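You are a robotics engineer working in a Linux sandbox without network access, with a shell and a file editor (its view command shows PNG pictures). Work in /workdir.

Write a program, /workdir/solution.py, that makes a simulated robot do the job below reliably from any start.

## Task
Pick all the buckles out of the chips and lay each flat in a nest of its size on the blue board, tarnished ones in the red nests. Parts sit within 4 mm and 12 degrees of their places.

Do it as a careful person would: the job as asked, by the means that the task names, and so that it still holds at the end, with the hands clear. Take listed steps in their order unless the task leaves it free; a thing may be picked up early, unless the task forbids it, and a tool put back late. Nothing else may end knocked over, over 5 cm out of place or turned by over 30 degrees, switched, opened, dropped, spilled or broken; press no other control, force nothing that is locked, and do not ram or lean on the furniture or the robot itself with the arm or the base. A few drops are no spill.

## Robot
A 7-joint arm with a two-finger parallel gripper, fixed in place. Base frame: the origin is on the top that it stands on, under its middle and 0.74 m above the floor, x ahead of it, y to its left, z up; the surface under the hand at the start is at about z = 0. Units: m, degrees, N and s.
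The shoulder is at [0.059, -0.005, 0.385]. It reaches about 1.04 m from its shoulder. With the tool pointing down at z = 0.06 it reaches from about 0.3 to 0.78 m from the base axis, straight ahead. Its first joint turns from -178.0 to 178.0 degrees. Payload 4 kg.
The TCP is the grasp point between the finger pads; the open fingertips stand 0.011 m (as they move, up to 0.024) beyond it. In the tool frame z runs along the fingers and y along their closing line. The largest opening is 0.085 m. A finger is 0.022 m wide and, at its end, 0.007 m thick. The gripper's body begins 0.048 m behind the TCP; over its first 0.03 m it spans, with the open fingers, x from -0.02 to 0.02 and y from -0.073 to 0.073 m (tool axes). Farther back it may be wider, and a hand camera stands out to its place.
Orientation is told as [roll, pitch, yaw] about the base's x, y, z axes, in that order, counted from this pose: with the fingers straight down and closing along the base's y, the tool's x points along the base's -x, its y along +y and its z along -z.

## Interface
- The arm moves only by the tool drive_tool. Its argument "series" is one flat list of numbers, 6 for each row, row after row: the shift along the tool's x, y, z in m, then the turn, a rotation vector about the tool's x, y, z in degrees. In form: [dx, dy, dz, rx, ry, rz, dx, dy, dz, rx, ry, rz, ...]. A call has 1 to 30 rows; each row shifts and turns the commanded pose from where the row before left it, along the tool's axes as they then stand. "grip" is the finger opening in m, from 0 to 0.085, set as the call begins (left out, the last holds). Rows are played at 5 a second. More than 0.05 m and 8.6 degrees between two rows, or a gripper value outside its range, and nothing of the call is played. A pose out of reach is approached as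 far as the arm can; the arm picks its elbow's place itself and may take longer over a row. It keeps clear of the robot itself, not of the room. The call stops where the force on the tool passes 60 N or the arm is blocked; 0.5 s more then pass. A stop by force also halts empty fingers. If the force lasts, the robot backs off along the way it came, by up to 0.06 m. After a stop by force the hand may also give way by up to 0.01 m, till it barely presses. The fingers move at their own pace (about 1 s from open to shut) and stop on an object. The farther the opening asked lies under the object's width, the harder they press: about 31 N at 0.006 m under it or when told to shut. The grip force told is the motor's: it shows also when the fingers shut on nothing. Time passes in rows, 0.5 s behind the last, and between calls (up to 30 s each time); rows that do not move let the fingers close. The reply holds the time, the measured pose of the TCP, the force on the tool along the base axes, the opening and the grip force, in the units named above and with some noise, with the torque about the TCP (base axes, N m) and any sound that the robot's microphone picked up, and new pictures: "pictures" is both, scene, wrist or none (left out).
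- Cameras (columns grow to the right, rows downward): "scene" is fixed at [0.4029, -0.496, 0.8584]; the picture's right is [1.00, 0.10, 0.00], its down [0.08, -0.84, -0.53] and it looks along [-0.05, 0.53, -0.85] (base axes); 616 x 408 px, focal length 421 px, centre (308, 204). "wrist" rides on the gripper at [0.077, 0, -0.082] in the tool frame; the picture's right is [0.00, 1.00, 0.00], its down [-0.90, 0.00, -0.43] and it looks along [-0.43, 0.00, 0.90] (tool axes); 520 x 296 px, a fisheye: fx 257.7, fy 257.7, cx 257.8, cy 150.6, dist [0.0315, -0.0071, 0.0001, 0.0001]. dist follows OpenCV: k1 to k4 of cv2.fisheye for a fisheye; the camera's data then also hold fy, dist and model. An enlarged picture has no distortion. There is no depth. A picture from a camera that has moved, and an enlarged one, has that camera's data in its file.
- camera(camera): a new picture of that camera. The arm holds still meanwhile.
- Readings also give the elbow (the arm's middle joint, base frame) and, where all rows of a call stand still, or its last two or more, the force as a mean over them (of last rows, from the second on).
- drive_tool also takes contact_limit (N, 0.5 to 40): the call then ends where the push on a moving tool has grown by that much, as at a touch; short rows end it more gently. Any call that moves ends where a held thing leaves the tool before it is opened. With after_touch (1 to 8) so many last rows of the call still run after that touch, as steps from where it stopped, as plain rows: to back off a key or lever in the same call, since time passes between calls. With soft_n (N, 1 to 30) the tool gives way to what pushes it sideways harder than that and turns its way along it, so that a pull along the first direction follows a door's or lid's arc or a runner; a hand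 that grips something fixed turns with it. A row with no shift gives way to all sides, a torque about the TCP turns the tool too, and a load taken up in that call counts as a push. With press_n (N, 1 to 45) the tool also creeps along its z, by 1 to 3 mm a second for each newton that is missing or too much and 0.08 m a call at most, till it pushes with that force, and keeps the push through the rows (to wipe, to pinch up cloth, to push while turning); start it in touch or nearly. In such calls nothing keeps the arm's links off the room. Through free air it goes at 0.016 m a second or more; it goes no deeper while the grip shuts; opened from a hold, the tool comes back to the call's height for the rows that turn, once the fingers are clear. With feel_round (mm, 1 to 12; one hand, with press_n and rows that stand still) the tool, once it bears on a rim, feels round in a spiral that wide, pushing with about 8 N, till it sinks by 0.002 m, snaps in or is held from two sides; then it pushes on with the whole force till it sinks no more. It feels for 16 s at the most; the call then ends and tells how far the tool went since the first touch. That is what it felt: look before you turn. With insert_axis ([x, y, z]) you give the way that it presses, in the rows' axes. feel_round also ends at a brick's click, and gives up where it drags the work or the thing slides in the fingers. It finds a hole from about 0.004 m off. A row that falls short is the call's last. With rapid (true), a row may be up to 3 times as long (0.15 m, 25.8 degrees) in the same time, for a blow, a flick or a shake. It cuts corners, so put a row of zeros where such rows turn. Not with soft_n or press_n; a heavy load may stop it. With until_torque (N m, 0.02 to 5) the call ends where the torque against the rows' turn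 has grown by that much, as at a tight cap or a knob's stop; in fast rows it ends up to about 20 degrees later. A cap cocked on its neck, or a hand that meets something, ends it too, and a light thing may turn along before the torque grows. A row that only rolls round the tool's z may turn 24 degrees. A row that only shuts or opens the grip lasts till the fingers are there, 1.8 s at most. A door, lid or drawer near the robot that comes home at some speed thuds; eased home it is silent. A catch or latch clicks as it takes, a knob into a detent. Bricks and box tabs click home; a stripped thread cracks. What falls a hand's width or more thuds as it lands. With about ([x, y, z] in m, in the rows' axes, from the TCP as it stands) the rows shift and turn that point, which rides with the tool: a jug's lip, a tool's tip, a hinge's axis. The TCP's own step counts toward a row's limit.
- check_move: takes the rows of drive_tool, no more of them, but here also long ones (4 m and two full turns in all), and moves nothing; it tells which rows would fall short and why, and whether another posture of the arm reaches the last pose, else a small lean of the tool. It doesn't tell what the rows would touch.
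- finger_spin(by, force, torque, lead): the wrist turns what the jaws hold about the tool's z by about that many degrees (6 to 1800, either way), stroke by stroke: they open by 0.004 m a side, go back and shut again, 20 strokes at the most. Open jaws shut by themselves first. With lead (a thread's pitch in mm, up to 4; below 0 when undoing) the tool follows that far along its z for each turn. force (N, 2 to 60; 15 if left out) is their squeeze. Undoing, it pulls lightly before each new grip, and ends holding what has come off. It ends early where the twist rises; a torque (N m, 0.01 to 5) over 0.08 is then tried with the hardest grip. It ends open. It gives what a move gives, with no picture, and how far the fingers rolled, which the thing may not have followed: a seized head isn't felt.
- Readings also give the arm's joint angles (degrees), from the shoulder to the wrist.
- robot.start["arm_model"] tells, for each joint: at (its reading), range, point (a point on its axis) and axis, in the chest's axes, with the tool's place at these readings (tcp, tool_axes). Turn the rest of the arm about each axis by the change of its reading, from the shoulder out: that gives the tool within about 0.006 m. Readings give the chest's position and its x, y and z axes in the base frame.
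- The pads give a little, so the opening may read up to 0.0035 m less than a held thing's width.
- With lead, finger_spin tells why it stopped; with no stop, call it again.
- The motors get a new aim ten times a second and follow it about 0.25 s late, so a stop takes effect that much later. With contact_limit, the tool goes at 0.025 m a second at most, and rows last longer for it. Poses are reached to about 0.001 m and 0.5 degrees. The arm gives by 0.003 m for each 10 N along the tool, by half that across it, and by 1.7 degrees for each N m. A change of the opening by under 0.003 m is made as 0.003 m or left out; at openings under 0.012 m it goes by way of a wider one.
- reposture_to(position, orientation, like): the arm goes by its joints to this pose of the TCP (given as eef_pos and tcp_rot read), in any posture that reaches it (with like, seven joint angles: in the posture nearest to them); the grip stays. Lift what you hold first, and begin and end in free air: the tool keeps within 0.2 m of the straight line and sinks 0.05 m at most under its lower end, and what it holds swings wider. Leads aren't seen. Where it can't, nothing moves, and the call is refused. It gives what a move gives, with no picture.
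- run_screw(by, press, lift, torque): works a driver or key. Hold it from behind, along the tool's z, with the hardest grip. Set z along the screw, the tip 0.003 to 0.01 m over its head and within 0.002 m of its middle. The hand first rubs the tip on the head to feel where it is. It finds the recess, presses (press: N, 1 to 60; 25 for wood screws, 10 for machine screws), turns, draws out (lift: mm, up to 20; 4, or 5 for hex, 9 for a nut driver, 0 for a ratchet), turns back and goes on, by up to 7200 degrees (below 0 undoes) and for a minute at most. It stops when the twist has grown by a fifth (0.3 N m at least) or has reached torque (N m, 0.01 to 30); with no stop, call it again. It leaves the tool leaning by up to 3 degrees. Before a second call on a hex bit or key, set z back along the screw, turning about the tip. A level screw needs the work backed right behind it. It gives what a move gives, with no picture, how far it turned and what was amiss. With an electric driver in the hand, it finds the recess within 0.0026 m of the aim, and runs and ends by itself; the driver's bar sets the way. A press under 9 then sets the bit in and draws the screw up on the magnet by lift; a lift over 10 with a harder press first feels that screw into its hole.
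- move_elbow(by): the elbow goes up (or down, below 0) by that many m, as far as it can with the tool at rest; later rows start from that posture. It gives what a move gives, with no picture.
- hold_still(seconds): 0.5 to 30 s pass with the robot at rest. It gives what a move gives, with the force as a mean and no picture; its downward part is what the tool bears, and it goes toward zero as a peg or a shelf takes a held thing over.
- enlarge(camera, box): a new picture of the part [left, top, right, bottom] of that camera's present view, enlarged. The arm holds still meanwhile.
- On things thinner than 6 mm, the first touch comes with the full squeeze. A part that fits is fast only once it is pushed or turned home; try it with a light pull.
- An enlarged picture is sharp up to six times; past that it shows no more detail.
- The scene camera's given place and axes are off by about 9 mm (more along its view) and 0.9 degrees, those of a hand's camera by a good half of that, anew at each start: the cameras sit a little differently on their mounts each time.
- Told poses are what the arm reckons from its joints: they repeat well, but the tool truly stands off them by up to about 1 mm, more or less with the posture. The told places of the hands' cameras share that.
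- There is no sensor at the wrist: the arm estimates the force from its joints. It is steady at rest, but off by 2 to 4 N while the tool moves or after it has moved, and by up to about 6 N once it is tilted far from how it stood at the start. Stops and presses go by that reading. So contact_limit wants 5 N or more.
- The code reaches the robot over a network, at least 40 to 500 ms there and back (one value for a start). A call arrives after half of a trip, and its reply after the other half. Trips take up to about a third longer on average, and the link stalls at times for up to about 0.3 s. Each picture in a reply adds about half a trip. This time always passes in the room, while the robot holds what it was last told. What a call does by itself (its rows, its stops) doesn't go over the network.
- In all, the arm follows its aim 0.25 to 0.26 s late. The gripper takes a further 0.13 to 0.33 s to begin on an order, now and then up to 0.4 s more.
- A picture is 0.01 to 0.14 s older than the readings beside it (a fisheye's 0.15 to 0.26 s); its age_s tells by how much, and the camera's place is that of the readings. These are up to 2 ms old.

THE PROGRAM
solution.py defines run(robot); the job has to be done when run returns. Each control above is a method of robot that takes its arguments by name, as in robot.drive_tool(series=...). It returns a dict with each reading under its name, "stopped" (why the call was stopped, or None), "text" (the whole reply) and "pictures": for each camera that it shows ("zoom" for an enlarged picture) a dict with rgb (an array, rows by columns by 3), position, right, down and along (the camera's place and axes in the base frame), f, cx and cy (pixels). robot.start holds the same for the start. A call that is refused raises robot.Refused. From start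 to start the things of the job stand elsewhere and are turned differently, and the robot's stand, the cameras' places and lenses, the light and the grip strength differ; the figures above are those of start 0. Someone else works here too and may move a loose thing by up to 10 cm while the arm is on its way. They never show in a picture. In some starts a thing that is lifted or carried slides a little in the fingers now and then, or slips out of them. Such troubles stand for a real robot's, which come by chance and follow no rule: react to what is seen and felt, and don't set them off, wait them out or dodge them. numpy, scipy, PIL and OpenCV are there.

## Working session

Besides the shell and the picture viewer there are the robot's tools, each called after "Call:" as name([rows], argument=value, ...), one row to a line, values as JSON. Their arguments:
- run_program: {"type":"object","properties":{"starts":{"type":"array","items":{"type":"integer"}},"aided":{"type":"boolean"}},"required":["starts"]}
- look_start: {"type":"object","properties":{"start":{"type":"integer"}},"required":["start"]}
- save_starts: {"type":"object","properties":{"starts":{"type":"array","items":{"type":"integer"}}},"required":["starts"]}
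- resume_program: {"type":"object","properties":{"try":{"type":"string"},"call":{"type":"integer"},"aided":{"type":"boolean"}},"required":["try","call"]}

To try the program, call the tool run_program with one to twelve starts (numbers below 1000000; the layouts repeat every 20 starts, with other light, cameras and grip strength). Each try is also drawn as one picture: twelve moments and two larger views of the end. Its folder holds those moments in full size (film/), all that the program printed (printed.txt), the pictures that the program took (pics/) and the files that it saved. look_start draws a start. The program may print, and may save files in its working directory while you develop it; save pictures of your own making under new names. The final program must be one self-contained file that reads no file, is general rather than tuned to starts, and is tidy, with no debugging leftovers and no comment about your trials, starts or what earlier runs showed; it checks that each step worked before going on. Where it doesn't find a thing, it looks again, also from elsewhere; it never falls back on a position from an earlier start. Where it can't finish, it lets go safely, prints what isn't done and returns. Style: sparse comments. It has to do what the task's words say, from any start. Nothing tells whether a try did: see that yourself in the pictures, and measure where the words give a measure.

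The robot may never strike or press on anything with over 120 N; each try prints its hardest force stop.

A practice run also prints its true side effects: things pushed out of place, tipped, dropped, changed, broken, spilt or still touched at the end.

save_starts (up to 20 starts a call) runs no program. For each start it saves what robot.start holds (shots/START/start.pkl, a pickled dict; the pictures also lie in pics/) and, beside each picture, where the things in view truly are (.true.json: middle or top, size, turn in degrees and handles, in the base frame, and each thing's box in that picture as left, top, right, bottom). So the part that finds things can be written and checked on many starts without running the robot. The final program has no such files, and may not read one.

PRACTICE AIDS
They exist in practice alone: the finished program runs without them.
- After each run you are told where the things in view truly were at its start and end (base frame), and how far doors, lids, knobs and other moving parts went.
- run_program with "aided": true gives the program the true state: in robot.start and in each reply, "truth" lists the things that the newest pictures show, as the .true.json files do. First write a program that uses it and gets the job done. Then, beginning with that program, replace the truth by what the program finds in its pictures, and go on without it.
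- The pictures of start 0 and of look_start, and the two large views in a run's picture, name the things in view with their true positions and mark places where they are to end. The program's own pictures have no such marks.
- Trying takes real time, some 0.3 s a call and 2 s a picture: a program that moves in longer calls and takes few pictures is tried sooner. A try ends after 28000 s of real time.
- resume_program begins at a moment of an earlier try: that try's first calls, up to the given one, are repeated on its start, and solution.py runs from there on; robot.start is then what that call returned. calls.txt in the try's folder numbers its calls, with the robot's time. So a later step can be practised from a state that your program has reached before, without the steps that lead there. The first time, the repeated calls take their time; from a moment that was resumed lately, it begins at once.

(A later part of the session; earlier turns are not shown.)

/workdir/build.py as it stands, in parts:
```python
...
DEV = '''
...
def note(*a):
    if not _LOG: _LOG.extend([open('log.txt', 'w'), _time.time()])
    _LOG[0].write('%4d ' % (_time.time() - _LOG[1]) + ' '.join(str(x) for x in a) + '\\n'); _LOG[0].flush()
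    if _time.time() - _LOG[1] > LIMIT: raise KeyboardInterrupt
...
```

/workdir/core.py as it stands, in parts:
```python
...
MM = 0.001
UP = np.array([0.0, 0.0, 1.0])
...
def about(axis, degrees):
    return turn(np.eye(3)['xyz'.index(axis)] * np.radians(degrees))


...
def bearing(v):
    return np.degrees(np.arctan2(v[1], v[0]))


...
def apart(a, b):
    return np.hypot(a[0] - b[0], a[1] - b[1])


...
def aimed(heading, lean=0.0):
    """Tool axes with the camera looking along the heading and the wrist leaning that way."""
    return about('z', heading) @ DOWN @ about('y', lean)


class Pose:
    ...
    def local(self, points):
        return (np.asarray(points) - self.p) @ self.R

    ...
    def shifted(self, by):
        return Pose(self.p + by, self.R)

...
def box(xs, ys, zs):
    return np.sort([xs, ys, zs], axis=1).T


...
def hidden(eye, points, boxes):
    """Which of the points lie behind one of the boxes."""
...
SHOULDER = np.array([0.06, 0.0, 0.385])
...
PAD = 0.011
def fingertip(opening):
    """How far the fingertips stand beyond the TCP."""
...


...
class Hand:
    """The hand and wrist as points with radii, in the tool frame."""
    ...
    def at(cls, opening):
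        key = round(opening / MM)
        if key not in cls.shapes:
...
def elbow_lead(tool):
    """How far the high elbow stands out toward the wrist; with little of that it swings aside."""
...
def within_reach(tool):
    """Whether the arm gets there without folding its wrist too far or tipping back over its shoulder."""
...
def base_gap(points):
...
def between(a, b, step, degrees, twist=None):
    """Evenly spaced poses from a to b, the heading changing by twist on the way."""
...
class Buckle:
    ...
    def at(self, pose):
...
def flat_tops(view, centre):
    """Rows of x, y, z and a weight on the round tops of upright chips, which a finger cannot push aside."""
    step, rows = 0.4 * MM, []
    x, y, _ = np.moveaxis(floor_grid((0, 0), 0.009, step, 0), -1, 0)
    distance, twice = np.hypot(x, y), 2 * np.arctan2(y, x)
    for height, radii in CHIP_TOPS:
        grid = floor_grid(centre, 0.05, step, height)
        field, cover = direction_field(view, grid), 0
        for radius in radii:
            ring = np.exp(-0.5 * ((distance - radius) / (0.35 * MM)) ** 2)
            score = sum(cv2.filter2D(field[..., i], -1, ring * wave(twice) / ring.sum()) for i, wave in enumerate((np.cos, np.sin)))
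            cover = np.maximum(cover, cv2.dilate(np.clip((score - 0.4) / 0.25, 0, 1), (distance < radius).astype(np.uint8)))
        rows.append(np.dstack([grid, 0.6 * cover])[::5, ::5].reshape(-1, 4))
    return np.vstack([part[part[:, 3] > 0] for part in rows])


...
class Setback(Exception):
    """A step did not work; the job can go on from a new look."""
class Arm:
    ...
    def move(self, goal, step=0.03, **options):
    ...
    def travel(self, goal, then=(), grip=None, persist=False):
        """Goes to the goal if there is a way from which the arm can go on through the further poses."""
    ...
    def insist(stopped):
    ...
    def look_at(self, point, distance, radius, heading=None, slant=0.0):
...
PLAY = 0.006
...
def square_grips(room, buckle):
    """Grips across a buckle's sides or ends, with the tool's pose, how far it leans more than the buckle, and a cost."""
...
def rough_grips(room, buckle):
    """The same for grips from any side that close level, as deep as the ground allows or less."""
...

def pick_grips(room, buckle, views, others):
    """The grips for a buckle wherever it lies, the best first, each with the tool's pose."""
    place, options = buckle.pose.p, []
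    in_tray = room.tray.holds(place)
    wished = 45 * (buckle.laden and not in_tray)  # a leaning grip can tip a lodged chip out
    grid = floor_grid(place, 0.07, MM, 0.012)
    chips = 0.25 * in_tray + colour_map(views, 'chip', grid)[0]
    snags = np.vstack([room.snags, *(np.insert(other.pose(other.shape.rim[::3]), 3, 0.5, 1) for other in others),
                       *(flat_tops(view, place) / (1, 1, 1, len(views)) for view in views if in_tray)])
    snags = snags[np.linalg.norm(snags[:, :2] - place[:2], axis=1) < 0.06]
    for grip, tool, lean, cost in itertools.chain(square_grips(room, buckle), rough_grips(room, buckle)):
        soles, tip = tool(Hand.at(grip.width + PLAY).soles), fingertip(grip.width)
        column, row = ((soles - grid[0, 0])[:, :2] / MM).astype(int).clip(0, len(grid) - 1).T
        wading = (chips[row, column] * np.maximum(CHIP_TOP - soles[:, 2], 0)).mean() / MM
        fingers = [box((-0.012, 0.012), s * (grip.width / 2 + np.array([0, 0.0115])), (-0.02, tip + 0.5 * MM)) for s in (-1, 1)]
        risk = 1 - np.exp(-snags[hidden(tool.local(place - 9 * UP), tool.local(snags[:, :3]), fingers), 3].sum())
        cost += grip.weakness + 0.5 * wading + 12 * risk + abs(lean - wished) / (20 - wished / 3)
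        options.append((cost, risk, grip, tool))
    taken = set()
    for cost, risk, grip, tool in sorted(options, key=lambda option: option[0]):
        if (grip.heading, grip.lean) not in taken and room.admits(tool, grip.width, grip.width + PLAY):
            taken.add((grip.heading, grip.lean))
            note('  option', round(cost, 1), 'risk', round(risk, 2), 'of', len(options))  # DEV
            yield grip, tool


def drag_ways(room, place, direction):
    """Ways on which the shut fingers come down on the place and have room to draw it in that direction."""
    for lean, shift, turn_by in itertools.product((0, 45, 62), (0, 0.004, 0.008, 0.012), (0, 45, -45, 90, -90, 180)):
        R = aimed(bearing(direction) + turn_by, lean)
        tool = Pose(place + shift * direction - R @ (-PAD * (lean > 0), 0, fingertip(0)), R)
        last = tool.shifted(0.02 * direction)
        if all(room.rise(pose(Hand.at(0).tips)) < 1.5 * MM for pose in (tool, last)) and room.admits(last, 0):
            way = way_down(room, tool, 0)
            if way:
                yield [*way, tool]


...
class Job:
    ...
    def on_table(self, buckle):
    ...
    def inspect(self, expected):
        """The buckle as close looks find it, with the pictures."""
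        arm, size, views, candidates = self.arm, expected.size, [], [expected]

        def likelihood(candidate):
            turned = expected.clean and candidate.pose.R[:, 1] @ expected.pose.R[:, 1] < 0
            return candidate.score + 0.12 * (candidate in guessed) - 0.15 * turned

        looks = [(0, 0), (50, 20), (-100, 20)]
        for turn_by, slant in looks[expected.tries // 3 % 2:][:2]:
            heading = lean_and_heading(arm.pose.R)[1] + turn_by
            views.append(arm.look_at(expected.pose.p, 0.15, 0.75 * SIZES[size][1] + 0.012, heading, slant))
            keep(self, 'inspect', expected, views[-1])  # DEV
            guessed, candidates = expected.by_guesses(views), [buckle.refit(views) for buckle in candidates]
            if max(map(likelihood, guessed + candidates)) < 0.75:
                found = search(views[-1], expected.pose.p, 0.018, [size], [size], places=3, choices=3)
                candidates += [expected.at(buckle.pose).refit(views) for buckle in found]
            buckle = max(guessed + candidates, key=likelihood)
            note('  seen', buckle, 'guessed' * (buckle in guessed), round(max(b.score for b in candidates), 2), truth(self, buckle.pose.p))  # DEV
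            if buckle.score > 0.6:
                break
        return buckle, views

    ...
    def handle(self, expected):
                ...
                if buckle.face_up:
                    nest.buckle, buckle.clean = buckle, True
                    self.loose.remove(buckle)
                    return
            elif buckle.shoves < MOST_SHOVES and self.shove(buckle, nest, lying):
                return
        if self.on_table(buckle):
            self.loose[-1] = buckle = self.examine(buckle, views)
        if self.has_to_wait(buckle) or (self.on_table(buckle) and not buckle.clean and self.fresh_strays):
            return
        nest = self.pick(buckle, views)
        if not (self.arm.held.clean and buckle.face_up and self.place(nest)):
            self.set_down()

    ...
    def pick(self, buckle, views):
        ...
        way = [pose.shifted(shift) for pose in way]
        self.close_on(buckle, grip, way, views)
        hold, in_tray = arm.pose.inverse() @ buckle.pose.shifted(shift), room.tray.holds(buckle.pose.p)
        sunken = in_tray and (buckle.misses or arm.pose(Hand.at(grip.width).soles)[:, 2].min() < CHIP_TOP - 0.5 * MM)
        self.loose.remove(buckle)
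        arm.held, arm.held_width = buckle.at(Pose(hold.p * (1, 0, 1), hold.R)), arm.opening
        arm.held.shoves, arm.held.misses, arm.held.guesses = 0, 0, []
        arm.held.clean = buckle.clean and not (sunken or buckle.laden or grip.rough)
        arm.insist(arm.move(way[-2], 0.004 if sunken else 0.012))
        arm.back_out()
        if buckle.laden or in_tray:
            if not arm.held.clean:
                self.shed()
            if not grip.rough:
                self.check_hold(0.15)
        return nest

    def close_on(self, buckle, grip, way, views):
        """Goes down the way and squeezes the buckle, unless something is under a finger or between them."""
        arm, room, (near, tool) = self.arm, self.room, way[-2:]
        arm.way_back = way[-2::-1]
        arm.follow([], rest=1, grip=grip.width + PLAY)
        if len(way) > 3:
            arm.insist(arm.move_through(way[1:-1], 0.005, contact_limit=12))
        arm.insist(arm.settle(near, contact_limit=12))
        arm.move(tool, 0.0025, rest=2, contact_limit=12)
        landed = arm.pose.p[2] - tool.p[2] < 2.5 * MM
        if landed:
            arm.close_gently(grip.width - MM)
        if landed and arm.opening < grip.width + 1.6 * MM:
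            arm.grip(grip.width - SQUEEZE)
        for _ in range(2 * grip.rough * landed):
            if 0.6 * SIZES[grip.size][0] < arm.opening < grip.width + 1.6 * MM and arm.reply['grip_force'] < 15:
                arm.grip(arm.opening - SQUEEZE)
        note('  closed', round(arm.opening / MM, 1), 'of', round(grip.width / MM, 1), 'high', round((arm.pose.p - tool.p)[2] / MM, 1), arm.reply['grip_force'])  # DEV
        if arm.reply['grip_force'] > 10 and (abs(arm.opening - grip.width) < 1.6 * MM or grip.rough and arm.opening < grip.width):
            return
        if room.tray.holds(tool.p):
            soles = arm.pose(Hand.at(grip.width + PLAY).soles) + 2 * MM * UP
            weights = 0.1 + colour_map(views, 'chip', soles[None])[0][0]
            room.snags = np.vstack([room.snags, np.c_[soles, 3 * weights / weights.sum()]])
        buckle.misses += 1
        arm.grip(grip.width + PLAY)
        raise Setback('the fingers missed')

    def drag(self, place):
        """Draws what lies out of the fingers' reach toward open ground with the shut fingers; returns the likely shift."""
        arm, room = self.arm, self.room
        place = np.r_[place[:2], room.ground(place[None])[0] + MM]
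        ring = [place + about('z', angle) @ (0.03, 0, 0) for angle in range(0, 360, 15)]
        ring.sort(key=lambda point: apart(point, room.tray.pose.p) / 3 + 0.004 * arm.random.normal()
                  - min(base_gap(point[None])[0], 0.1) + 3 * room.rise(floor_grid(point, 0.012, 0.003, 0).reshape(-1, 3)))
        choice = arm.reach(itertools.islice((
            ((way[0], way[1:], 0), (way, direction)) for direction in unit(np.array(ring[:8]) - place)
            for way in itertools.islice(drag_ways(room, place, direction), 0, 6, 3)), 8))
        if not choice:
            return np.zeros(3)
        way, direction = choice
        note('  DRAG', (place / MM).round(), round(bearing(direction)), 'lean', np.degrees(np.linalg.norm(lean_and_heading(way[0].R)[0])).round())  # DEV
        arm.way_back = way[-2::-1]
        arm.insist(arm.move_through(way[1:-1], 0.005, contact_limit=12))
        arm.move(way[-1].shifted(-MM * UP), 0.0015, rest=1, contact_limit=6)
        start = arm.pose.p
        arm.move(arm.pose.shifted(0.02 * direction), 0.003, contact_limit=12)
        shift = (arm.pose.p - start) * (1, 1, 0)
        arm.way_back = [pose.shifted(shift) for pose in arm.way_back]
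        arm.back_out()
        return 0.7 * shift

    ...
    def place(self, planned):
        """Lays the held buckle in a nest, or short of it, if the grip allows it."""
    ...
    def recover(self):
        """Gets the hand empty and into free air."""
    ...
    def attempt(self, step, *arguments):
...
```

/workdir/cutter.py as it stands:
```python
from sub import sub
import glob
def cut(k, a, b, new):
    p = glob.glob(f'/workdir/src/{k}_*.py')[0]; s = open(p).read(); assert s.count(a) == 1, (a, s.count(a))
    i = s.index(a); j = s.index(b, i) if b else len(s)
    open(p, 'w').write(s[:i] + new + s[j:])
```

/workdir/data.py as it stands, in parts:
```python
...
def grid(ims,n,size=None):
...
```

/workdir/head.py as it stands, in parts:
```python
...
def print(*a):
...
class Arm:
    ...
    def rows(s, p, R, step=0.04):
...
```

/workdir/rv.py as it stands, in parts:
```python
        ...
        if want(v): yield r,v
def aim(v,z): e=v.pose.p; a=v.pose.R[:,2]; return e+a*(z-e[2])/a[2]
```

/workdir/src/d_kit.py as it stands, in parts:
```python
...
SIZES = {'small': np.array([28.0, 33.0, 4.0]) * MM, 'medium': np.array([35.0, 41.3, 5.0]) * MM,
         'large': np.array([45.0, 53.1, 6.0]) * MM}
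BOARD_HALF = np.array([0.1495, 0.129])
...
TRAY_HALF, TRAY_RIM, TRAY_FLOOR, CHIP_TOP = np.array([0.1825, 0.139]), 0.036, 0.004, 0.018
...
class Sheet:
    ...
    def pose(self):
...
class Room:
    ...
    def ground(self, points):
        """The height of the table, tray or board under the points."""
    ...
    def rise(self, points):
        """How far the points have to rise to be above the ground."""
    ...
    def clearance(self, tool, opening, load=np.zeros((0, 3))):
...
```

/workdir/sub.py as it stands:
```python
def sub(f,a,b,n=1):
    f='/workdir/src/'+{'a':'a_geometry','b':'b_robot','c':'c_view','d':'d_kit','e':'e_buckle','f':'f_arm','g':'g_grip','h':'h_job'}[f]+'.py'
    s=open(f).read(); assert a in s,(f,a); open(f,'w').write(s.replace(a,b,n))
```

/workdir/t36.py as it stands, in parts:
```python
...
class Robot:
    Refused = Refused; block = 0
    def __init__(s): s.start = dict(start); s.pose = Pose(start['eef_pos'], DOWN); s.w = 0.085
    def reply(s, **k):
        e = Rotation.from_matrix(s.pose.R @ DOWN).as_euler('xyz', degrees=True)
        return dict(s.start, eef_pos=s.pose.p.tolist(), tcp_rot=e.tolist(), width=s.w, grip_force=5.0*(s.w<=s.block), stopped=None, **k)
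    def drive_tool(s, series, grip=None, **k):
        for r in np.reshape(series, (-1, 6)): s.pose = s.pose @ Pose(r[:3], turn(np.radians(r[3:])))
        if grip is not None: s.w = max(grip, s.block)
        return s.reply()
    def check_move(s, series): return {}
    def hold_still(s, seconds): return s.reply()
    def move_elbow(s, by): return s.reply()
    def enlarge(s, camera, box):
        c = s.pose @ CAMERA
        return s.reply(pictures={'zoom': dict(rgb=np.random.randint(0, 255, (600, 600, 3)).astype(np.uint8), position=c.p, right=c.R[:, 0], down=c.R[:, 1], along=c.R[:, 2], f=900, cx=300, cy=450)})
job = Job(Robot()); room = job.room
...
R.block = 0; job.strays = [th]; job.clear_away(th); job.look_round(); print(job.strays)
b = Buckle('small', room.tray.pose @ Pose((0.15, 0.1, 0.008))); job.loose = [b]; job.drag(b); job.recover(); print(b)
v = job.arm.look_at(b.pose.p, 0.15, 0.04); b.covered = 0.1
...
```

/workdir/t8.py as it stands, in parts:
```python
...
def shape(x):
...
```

```bash
cd /workdir && python3 - <<'E'
s=open('rv.py').read()
s=s.replace("a=v.pose.R[:,2];","a=v.pose.R@np.r_[(v.size/2-v.centre)/v.f,1];")
open('rv.py','w').write(s)
E
python3 t46.py 2>&1 | cut -c1-260
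```

```text
117 1127 <small [424.7  82.3  12.1] yaw -101.4 tilt 29.8 s 0.75 c 0.03 b 0.02> 0.6 s <grip h 180 lean 30 along 4.1 sink 4.5 bite 3.1 span 7.8> [(17.4, 1.0), (17.5, 1.0), (17.7, 1.0)] 747
117 1166 <small [ 460.9 -128.4   10. ] yaw 95.8 tilt 25.8 s 0.49 c 0.36 b 0.01> 0.6 s <grip h 180 lean 19 along -2.1 sink 4.5 bite 3.9 span 9.5> [(17.1, 1.0), (17.5, 1.0), (17.6, 1.0)] 569
117 1194 <tarnished [329.9  11.2  16.9] yaw 172.6 tilt 7.4 s 0.80 c 0.00 b 0.11> 0.6 s <grip h 270 lean 22 along -8.2 sink 2.0 bite 2.6 span 3.9> [(8.2, 0.34), (8.2, 0.0), (8.3, 0.0)] 1156
106 1518 <small [311.9 151.6  13.6] yaw -134.8 tilt 24.7 s 0.78 c 0.08 b -0.01> 0.5 s <grip ROUGH h 45 lean 62 along -3.3 sink 4.0 bite 2.6 span 6.7> [(10.6, 0.16), (18.2, 0.99), (18.3, 0.99)] 52
106 1540 <tarnished [318.2 240.8  16.1] yaw -110.2 tilt 4.0 s 0.66 c 0.00 b 0.12> 0.6 s <grip h 90 lean 4 along 4.1 sink 2.0 bite 3.4 span 17.9> [(1.2, 0.0), (1.4, 0.0), (1.5, 0.0)] 1059
106 1655 <tarnished [473.  360.8   6.8] yaw 17.7 tilt 2.1 s 0.44 c 0.24 b 0.10> 0.5 s <grip h 0 lean -2 along -4.1 sink 3.0 bite 3.0 span 15.7> [(16.6, 0.88), (16.6, 0.88), (16.7, 1.0)] 740
104 1097 <small [493.3 -20.2  11.4] yaw 62.0 tilt 15.6 s 0.41 c 0.25 b -0.02> 0.7 s <grip h 90 lean 32 along -8.2 sink 0.5 bite 1.2 span 1.7> [(10.4, 0.0), (13.9, 0.4), (17.0, 1.0)] 891
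104 1292 <small [360.3 108.7   8.6] yaw 25.2 tilt 17.0 s 0.30 c 0.14 b -0.03> 0.6 s <grip h 0 lean 16 along 2.1 sink 3.0 bite 3.0 span 11.2> [(19.2, 0.98), (19.4, 0.98), (19.6, 0.98)] 425
104 1393 <tarnished [328.9  68.8  17.5] yaw -160.2 tilt 0.8 s 0.66 c 0.00 b 0.12> 0.5 s <grip h 90 lean -1 along 0.0 sink 2.0 bite 3.5 span 20.2> [(0.8, 0.0), (1.1, 0.0), (1.2, 0.0)] 1000
109 1654 <small [ 478.9 -187.6    9.7] yaw 162.4 tilt 15.7 s 0.65 c 0.08 b -0.01> 0.6 s <grip h 90 lean -9 along -12.4 sink 2.0 bite 2.6 span 12.3> [(4.8, 0.0), (5.1, 0.0), (5.1, 0.0)] 754
109 1693 <tarnished [335.8   9.9  17.1] yaw -163.8 tilt 1.9 s 0.72 c 0.00 b 0.12> 0.6 s <grip h 90 lean 17 along 0.0 sink 2.0 bite 3.5 span 11.2> [(1.0, 0.0), (1.0, 0.0), (1.3, 0.0)] 1020
109 1710 <tarnished [536.6  -7.9  14.8] yaw -26.7 tilt 30.0 s 0.57 c 0.08 b 0.12> 0.6 s <grip ROUGH h 240 lean 0 along -3.3 sink 10.5 bite 3.8 span 4.5> [(9.6, 0.18), (9.8, 0.18), (15.4, 1.0)] 610
```

View /workdir/v/a.png

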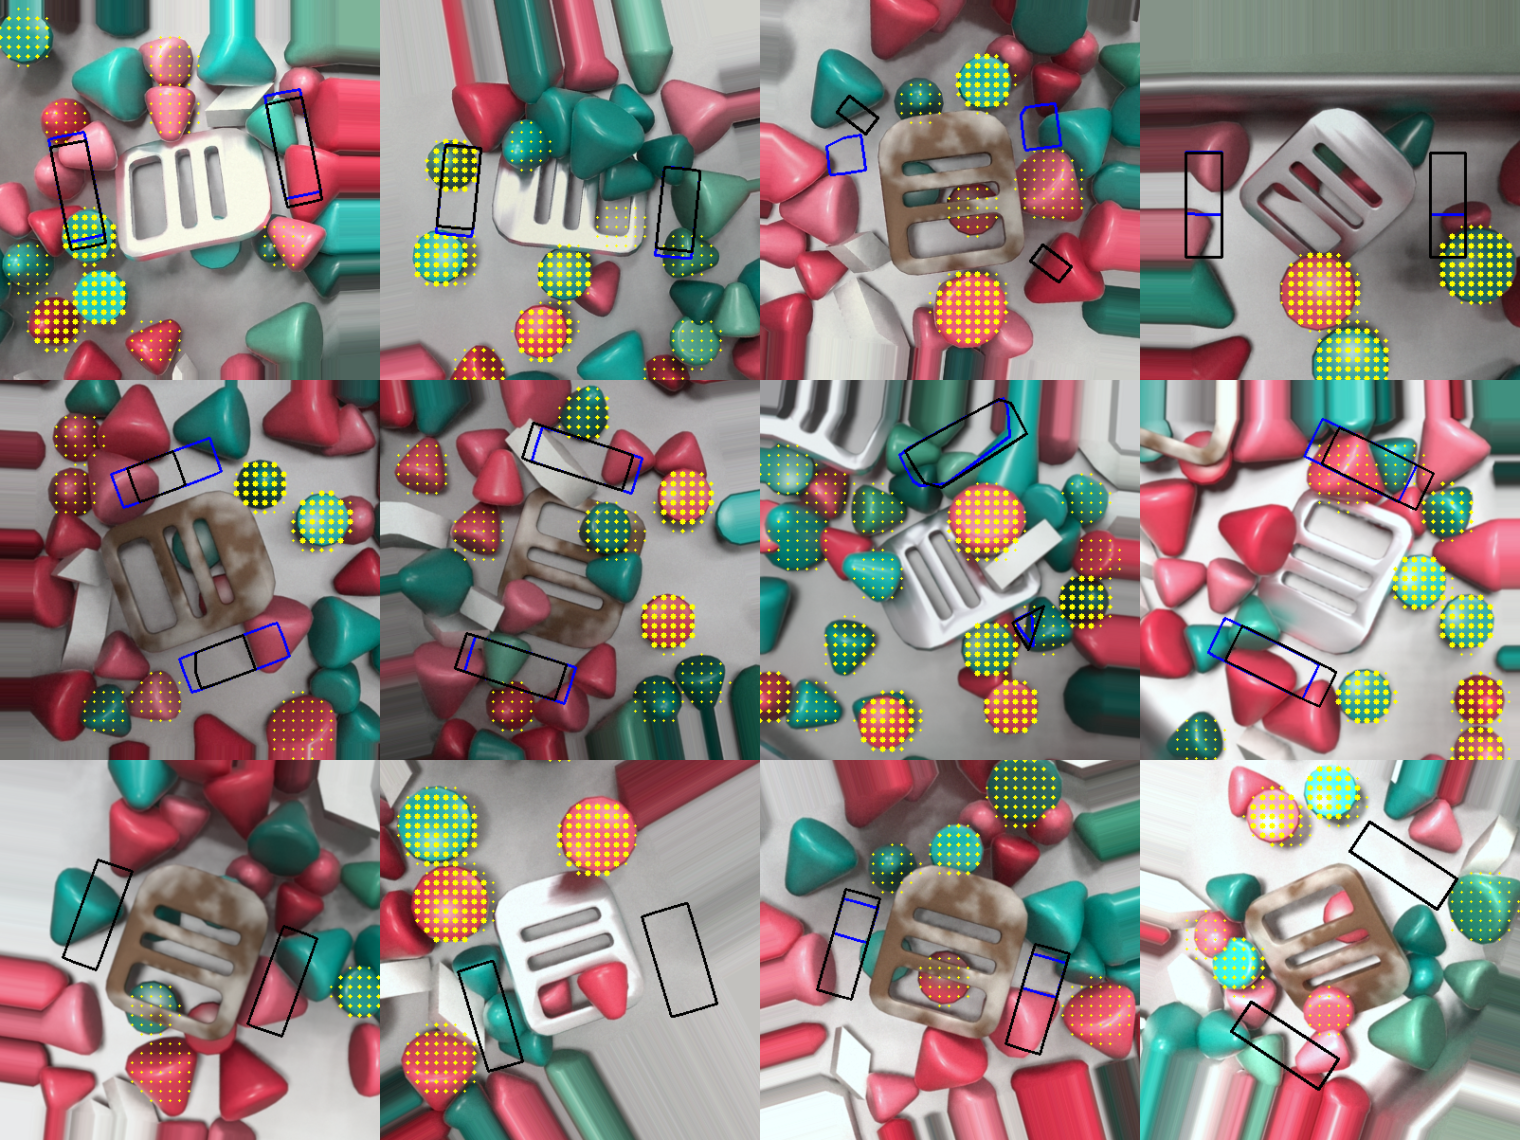

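```bash
cd /workdir && cat > e7.py <<'E'
from cutter import *
sub('e', "np.clip((score - 0.4) / 0.25, 0, 1), (distance < radius).astype(np.uint8))", "np.clip((score - 0.38) / 0.3, 0, 1) ** 2, (distance < radius).astype(np.uint8))")
sub('e', "rows.append(np.dstack([grid, 0.6 * cover])[::5, ::5].reshape(-1, 4))", "rows.append(np.dstack([grid, cover])[::4, ::4].reshape(-1, 4))")
sub('e', "part[part[:, 3] > 0] for", "part[part[:, 3] > 0.05] for")
cut('g', "    snags = np.vstack([room.snags, *(np.insert", "    taken = set()", '''    seen = np.vstack([flat_tops(views[-1], place)[:None if in_tray else 0],
                      *(np.insert(other.pose(other.shape.rim[::3]), 3, 0.4, 1) for other in others if apart(other.pose.p, place) < 0.09)])
    for grip, tool, lean, cost in itertools.chain(square_grips(room, buckle), rough_grips(room, buckle)):
        soles = tool(Hand.at(grip.width + PLAY).soles)
        column, row = ((soles - grid[0, 0])[:, :2] / MM).astype(int).clip(0, len(grid) - 1).T
        wading = (chips[row, column] * np.maximum(CHIP_TOP - soles[:, 2], 0)).mean() / MM
        met = under_fingers(seen, tool, grip.width)
        risk = met.max(initial=0) + 0.02 * met.sum() + under_fingers(room.snags, tool, grip.width).sum()
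        cost += grip.weakness + 0.5 * wading + 12 * risk + abs(lean - wished) / (20 - wished / 3)
        options.append((cost, risk, grip, tool))
''')
sub('g', '''def pick_grips(''', '''def under_fingers(rows, tool, width):
    """Of rows of x, y, z and a weight, the weights of those that the fingers meet as they come down and close."""
    fingers = [box((-PAD, PAD), s * (width / 2 + np.array([0, 0.011])), (-0.02, fingertip(width))) for s in (-1, 1)]
    return rows[hidden(tool.local(tool.p - 9 * UP), tool.local(rows[:, :3]), fingers), 3]


def pick_grips(''')
sub('h', "np.c_[soles, 3 * weights / weights.sum()]", "np.c_[soles, 0.8 * weights / weights.sum()]")
sub('h', "0.15, 0.75 * SIZES[size][1] + 0.012, heading, slant))", "0.15, 0.6 * SIZES[size][1] + 0.022, heading, slant))")
sub('h', '''        arm.insist(arm.move(way[-2], 0.004 if sunken else 0.012))
''', '''        if sunken:
            arm.move(way[-2], 0.004, soft_n=10)  # it may lie under the rim of an upright chip
            note('  soft lift', ((arm.pose.p - way[-2].p) / MM).round(1), arm.reply['stopped'])  # DEV
''')
E
python3 e7.py && python3 build.py core && python3 t46.py 2>&1 | cut -c1-260
```

```text
117 1127 <small [424.7  82.3  12.1] yaw -101.4 tilt 29.8 s 0.75 c 0.03 b 0.02> 0.6 s <grip h 0 lean -30 along 4.1 sink 4.5 bite 2.9 span 5.0> [(9.8, 0.15), (10.2, 0.15), (10.3, 0.12)] 747
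117 1166 <small [ 460.9 -128.4   10. ] yaw 95.8 tilt 25.8 s 0.49 c 0.36 b 0.01> 0.5 s <grip h 0 lean 71 along 6.2 sink 2.0 bite 1.4 span 1.1> [(9.6, 0.11), (11.1, 0.0), (11.2, 0.0)] 569
117 1194 <tarnished [329.9  11.2  16.9] yaw 172.6 tilt 7.4 s 0.80 c 0.00 b 0.11> 0.6 s <grip h 90 lean -7 along 2.1 sink 2.0 bite 3.9 span 15.7> [(3.1, 0.15), (3.3, 0.11), (3.4, 0.15)] 1156
106 1518 <small [311.9 151.6  13.6] yaw -134.8 tilt 24.7 s 0.78 c 0.08 b -0.01> 0.4 s <grip ROUGH h 45 lean 62 along -3.3 sink 4.0 bite 2.6 span 6.7> [(8.8, 0.0), (21.4, 1.26), (21.5, 1.26)] 52
106 1540 <tarnished [318.2 240.8  16.1] yaw -110.2 tilt 4.0 s 0.66 c 0.00 b 0.12> 0.6 s <grip h 90 lean 4 along 2.1 sink 2.0 bite 3.6 span 20.2> [(1.1, 0.0), (1.4, 0.0), (1.4, 0.0)] 1059
106 1655 <tarnished [473.  360.8   6.8] yaw 17.7 tilt 2.1 s 0.44 c 0.24 b 0.10> 0.5 s <grip h 0 lean -2 along -4.1 sink 3.0 bite 3.0 span 15.7> [(11.0, 0.41), (11.1, 0.41), (11.6, 0.41)] 740
104 1097 <small [493.3 -20.2  11.4] yaw 62.0 tilt 15.6 s 0.41 c 0.25 b -0.02> 0.6 s <grip h 90 lean 32 along -6.2 sink 2.0 bite 2.1 span 3.9> [(7.1, 0.0), (7.9, 0.12), (8.6, 0.13)] 891
104 1292 <small [360.3 108.7   8.6] yaw 25.2 tilt 17.0 s 0.30 c 0.14 b -0.03> 0.5 s <grip h 0 lean 16 along 2.1 sink 3.0 bite 3.0 span 11.2> [(7.5, 0.0), (7.7, 0.0), (7.8, 0.0)] 425
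104 1393 <tarnished [328.9  68.8  17.5] yaw -160.2 tilt 0.8 s 0.66 c 0.00 b 0.12> 0.5 s <grip h 90 lean -1 along 0.0 sink 2.0 bite 3.5 span 20.2> [(0.8, 0.0), (1.1, 0.0), (1.2, 0.0)] 1000
109 1654 <small [ 478.9 -187.6    9.7] yaw 162.4 tilt 15.7 s 0.65 c 0.08 b -0.01> 0.6 s <grip h 90 lean -9 along -8.2 sink 3.0 bite 4.2 span 17.9> [(3.3, 0.0), (3.6, 0.0), (5.0, 0.0)] 754
109 1693 <tarnished [335.8   9.9  17.1] yaw -163.8 tilt 1.9 s 0.72 c 0.00 b 0.12> 0.6 s <grip h 90 lean 2 along 0.0 sink 2.0 bite 3.5 span 21.3> [(0.8, 0.0), (1.0, 0.0), (1.0, 0.0)] 1020
109 1710 <tarnished [536.6  -7.9  14.8] yaw -26.7 tilt 30.0 s 0.57 c 0.08 b 0.12> 0.6 s <grip ROUGH h 240 lean 0 along -3.3 sink 10.5 bite 3.8 span 4.5> [(7.4, 0.0), (7.6, 0.0), (10.5, 0.08)] 610
```

View /workdir/v/a.png

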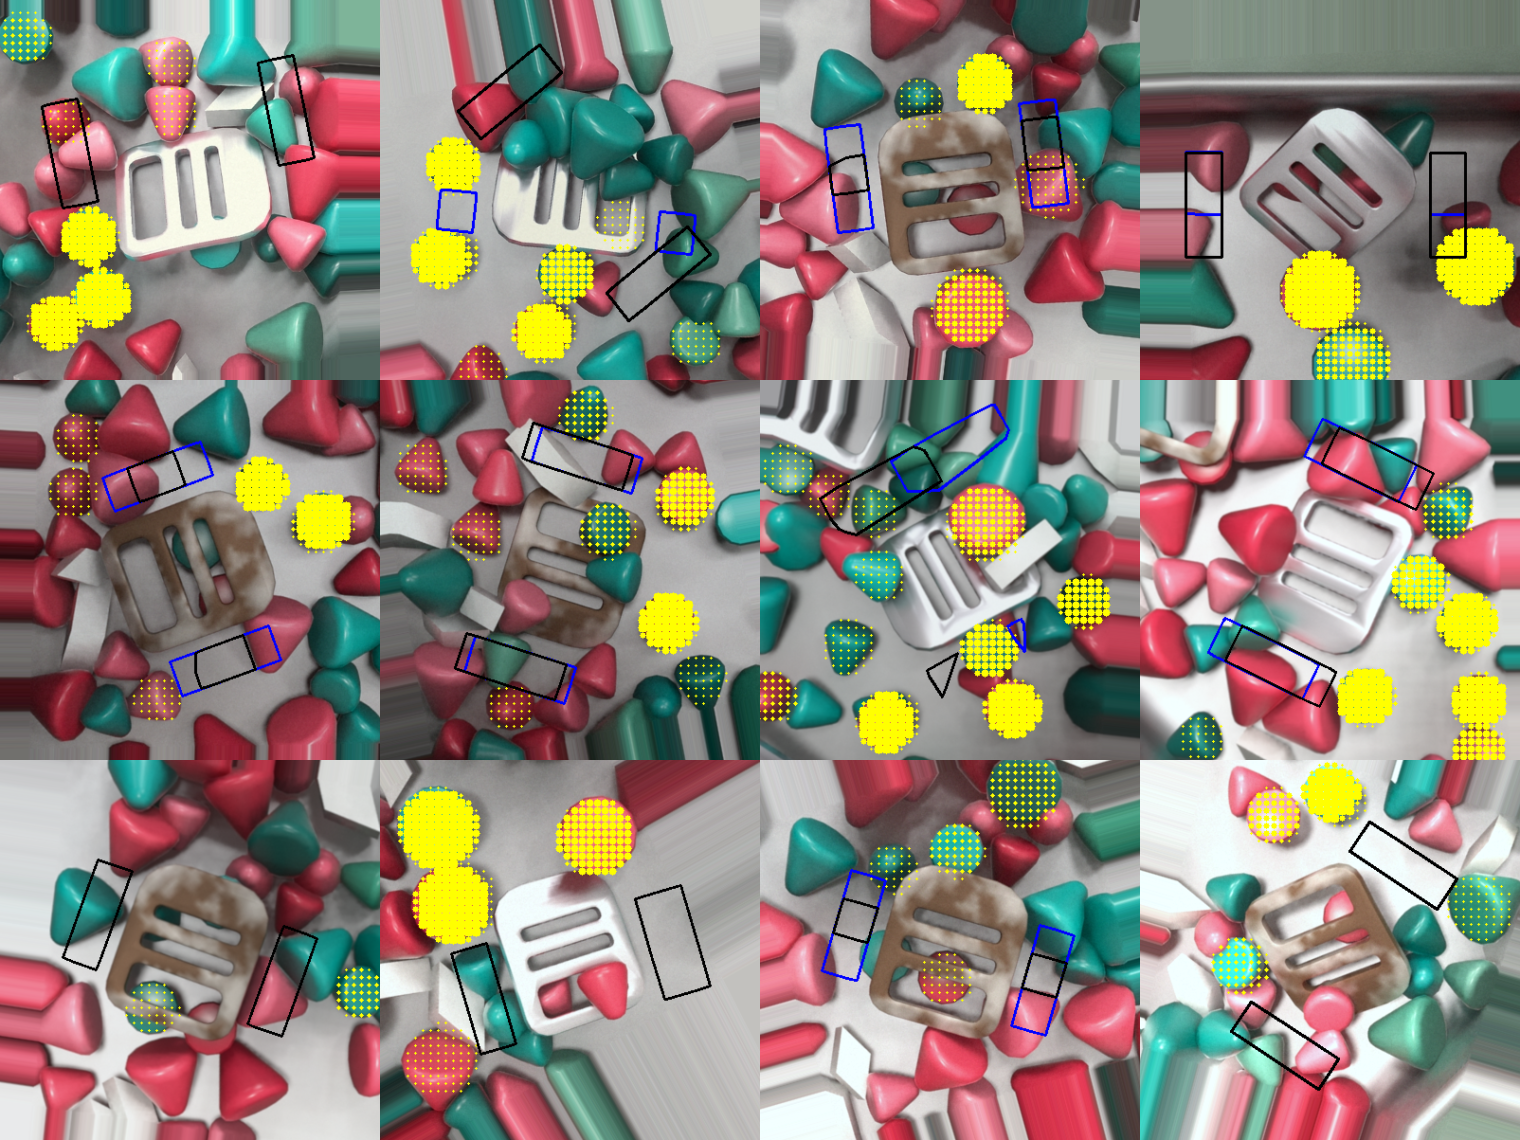

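```bash
cd /workdir && cat > e8.py <<'E'
from cutter import *
sub('h', "        place = np.r_[place[:2], room.ground(place[None])[0] + MM]\n", "")
sub('h', '''        arm.move(way[-1].shifted(-MM * UP), 0.0015, rest=1, contact_limit=6)
''', '''        arm.move(way[-1].shifted(np.clip(room.rise(way[-1](Hand.at(0).tips)) + MM, -0.008, 0) * UP), 0.0015, rest=1, contact_limit=6)
''')
sub('g', "room.rise(pose(Hand.at(0).tips)) < 1.5 * MM for pose in (tool, last))", "room.rise(pose(Hand.at(0).tips)) < MM for pose in [tool, *between(tool, last, 0.007, 6)])")
sub('h', "(self.on_table(buckle) and not buckle.clean and self.fresh_strays):", "(self.on_table(buckle) and not buckle.clean and self.fresh_strays and buckle.tries % 3):")
E
python3 e8.py && cat > x_drop.py <<'E'
LIMIT = 3400
KINDS = ('tarnished', 'small', 'medium', 'large')
_place = Job.place; _rng = None; _drops = []
def _spot(job):
    room = job.room; kind = ('base', 'board', 'base', 'edge', 'rim', 'base', 'board', 'edge')[len(_drops) % 8]
    for _ in range(3000):
        if kind == 'base':
            p = np.r_[_rng.uniform(0.05, 0.2), _rng.uniform(-0.15, 0.3), 0.069]
            if 0.012 < base_gap(p[None])[0] < 0.04: return kind, p
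        elif kind == 'board':
            return kind, room.board.pose((*(_rng.uniform(-1, 1, 2) * BOARD_HALF), 0.075))
        elif kind == 'edge':
            q = _rng.uniform(-1.1, 1.1, 2) * BOARD_HALF
            if abs((abs(q) - BOARD_HALF).max()) < 0.01 and q[1] < 0.11: return kind, room.board.pose((*q, 0.06))
        else:
            q = _rng.uniform(-1.1, 1.1, 2) * TRAY_HALF
            if abs((abs(q) - TRAY_HALF).max()) < 0.015 and q[1] < 0.05: return kind, room.tray.pose((*q, 0.075))
    return kind, p
def _dropping(self, planned):
    global _rng
    arm = self.arm
    if _rng is None: _rng = np.random.default_rng(int(abs(arm.mount[0]) * 1e7))
    if len(_drops) <= len(self.seated):
        for _ in range(40):
            kind, p = _spot(self)
            R = aimed(bearing(p - SHOULDER) + _rng.uniform(-60, 60) + 180 * (kind != 'base' and _rng.random() < 0.5), _rng.choice([0, 20, 35, 45, 55]))
            tool = Pose(p - R @ arm.held.pose.p, R)
            if within_reach(tool) and elbow_lead(tool) > 0.13 and self.room.clearance(tool, arm.opening + 0.01, arm.held.pose(arm.held.shape.rim)) > 0.01 and arm.travel(tool):
                _drops.append(p); note('DROP', kind, arm.held.kind, (p / MM).round())
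                arm.held_width += 0.02; arm.grip(arm.opening + 0.006); arm.robot.hold_still(seconds=1)
                raise Setback('dropped on purpose')
    return _place(self, planned)
Job.place = _dropping
E
python3 - <<'E'
s=open('/workdir/t36.py').read()
i=s.index("b = Buckle('small', room.tray.pose @ Pose((0.15, 0.1, 0.008)))")
s=s[:i]+'''b = Buckle('small', room.tray.pose @ Pose((0.15, 0.1, 0.008))); job.loose = [b]; print(job.drag(b.pose.p)); job.recover(); print(b)
for p in ((0.108, -0.067, 0.004), (0.116, 0.04, 0.002), (0.1, -0.1, 0.002), (0.154, 0.211, 0.014)):
    t0 = time.time(); print(p, job.drag(np.array(p)), time.time() - t0)
v = job.arm.look_at(b.pose.p, 0.15, 0.04); b.covered = 0.1
b.score = -1; R.block = 0.028; R.force = 25
job.attempt(job.pick, b, [v])
b = Buckle('small', Pose((0.125, 0.04, 0.002), about('z', 20))); b.score = -1; job.loose = [b]; v = job.arm.look_at(b.pose.p, 0.15, 0.04)
job.attempt(job.pick, b, [v]); print(job.arm.held); job.attempt(job.place, None)
print(os.popen('grep -v "    at" log.txt | tail -32 | cut -c1-150').read())
'''
s=s.replace("grip_force=5.0*(s.w<=s.block)","grip_force=s.force*(s.w<=s.block)").replace("block = 0\n","block = 0; force = 5.0\n",1)
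open('/workdir/t36.py','w').write(s)
E
python3 build.py x_drop.py && time python3 t36.py 2>&1 | cut -c1-200 | tail -55
```

```text
True 7
[<small [-22.3 172.   20. ] yaw 0.0 tilt 0.0 s 0.00 c 0.00 b 0.00>] 1
True 7
[<small [ 49.9 172.   20. ] yaw 0.0 tilt 0.0 s 0.00 c 0.00 b 0.00>] 1
<small [400.2   0.2   1.5] yaw 0.4 tilt 2.2 s -0.02 c 0.05 b -0.10>
['013.pkl', '008.pkl', '002.pkl', '004.pkl', '011.pkl', '014.pkl', '003.pkl', '005.pkl', '007.pkl', '001.pkl', '012.pkl', '015.pkl', '006.pkl', '010.pkl', '016.pkl', '009.pkl']
<stray [493.  39.   4.] 14x6 chip True> True None 0.19355058670043945
[]
<stray [504.  39.   4.] 36x6 chip False> True <small [ 0.   0.  11.9] yaw 0.0 tilt 90.0 s 0.50 c 0.00 b 0.00> 0.21300196647644043
[<small [626.  36.   2.] yaw 135.0 tilt 0.0 s 0.50 c 0.00 b 0.00>]
[<stray [-37. 231.  20.] 31x26 chip False>, <stray [ 49. 222.  20.] 10x6 chip True>, <stray [ 43. 228.  20.] 11x6 chip True>, <stray [103. 320.  20.] 13x7 chip True>, <stray [129. 209.  20.] 18x16 chi
[-0.01352296 -0.00362347  0.        ]
<small [606. 372.   8.] yaw 0.0 tilt 0.0 s 0.00 c 0.00 b 0.00>
(0.108, -0.067, 0.004) [0.014 0.    0.   ] 0.1481940746307373
(0.116, 0.04, 0.002) [0.01212436 0.007      0.        ] 0.12001371383666992
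(0.1, -0.1, 0.002) [0.014 0.    0.   ] 0.06247901916503906
(0.154, 0.211, 0.014) [ 0.00362347 -0.01352296  0.        ] 0.05418276786804199
None
Traceback (most recent call last):
  File "/workdir/t36.py", line 51, in <module>
    job.attempt(job.pick, b, [v]); print(job.arm.held); job.attempt(job.place, None)
                                                        ~~~~~~~~~~~^^^^^^^^^^^^^^^^^
  File "/workdir/solution.py", line 2146, in attempt
    return step(*arguments)
  File "/workdir/solution.py", line 2269, in _dropping
    tool = Pose(p - R @ arm.held.pose.p, R)
                        ^^^^^^^^^^^^^
AttributeError: 'NoneType' object has no attribute 'pose'
real	0m22.497s
user	0m22.497s
sys	0m0.165s
```

```bash
cd /workdir && grep -v "    at" /tmp/t36/log.txt | tail -22 | cut -c1-170
```

```text
  18   STRAYS [<stray [-37. 231.  20.] 31x26 chip False>, <stray [ 49. 222.  20.] 10x6 chip True>, <stray [ 43. 228.  20.] 11x6 chip True>, <stray [103. 320.  20.] 13x7 c
  18   STRAYS [<stray [129. 209.  20.] 18x16 chip True>, <stray [144. 218.  20.] 7x6 chip True>, <stray [ 65. 223.  20.] 11x6 chip True>, <stray [106. 225.  20.] 18x14 ch
  19   STRAYS [<stray [396. -45.   4.] 8x5 chip True>, <stray [389. -41.   4.] 10x5 chip True>, <stray [400. -35.   4.] 9x5 chip True>, <stray [396. 119.   4.] 8x6 chip T
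  19   STRAYS [<stray [494.  26.   4.] 9x4 chip True>]
  19   STRAYS [<stray [636.  98.   4.] 16x11 chip True>, <stray [510. 119.   4.] 11x6 chip True>, <stray [612. 118.   4.] 12x7 chip True>]
  19   STRAYS [<stray [584. 443.   4.] 8x4 chip True>]
  19   STRAYS [<stray [246. 342.   4.] 19x10 chip True>, <stray [260. 352.   4.] 21x11 chip True>]
  20   STRAYS [<stray [269. 123.   4.] 6x4 chip True>, <stray [260. 132.   4.] 9x8 chip True>]
  20   DRAG [606. 372.   8.] -165 lean 0.0
  20   DRAG [108. -67.   4.] 0 lean 45.0
  20   DRAG [116.  40.   2.] 30 lean 62.0
  20   DRAG [ 100. -100.    2.] 0 lean 45.0
  20   DRAG [154. 211.  14.] -75 lean 45.0
  21   option 3.5 risk 0.0 of 287
  21   grip <grip h 0 lean 0 along 0.0 sink 4.5 bite 4.4 span 15.7> for None
  21   again <small [606.3 372.    7.7] yaw 0.6 tilt 2.8 s -0.00 c 0.04 b -0.08>
  21   closed 28.0 of 33.2 high -0.0 25
  21 SETBACK the fingers missed
  22   option 6.9 risk 0.0 of 690
  22   grip <grip h 0 lean 45 along 4.1 sink 3.0 bite 1.8 span 3.9> for None
  22   closed 28.0 of 33.2 high -0.0 25
  22 SETBACK the fingers missed
```

```bash
cd /workdir && sed -i 's/R.block = 0.028; R.force = 25/R.block = 0.0332; R.force = 25/' t36.py && sed -i 's/^job.attempt(job.pick, b, \[v\])$/job.attempt(job.pick, b, [v]); job.arm.held = None/' t36.py && python3 t36.py 2>&1 | cut -c1-170 | tail -16
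```

```text
  20   again <small [605.8 371.7   8.2] yaw 1.6 tilt 2.6 s -0.05 c 0.04 b -0.11>
  20   closed 33.2 of 33.2 high -0.0 25
  20   soft lift [0. 0. 0.] None
  20   shed 62 0
  20   held <small [565.  337.6  46.5] yaw -91.3 tilt 54.7 s 0.01 c 0.00 b -0.01> was -0.03 change [ 5.1 -1.   2.2] [ 1.1 -7.3 -0.6] 
  20 SETBACK no buckle shows in the fingers
  21   option 6.9 risk 0.0 of 690
  21   grip <grip h 0 lean 45 along 4.1 sink 3.0 bite 1.8 span 3.9> for None
  21   closed 33.2 of 33.2 high -0.0 25
  21 DROP base small [158.  86.  69.]
  21 SETBACK dropped on purpose
  22   STRAYS [<stray [122. 146.   4.] 28x9 chip False>, <stray [147. 170.   4.] 10x7 chip True>]
  23   STRAYS [<stray [239. 113.  20.] 15x7 chip True>, <stray [145. 147.  20.] 9x6 chip True>, <stray [221. 230.  20.] 16x14 chip True>, <stray [200.
  26   STRAYS [<stray [105. 179.  20.] 32x19 chip False>, <stray [161. 182.  20.] 9x8 chip True>, <stray [112. 198.  20.] 21x11 chip True>, <stray [ 9
  27   STRAYS [<stray [113. -78.   4.] 6x6 chip True>, <stray [122. -27.   4.] 8x5 chip True>, <stray [132. -11.   4.] 19x8 chip True>, <stray [91. 90
```

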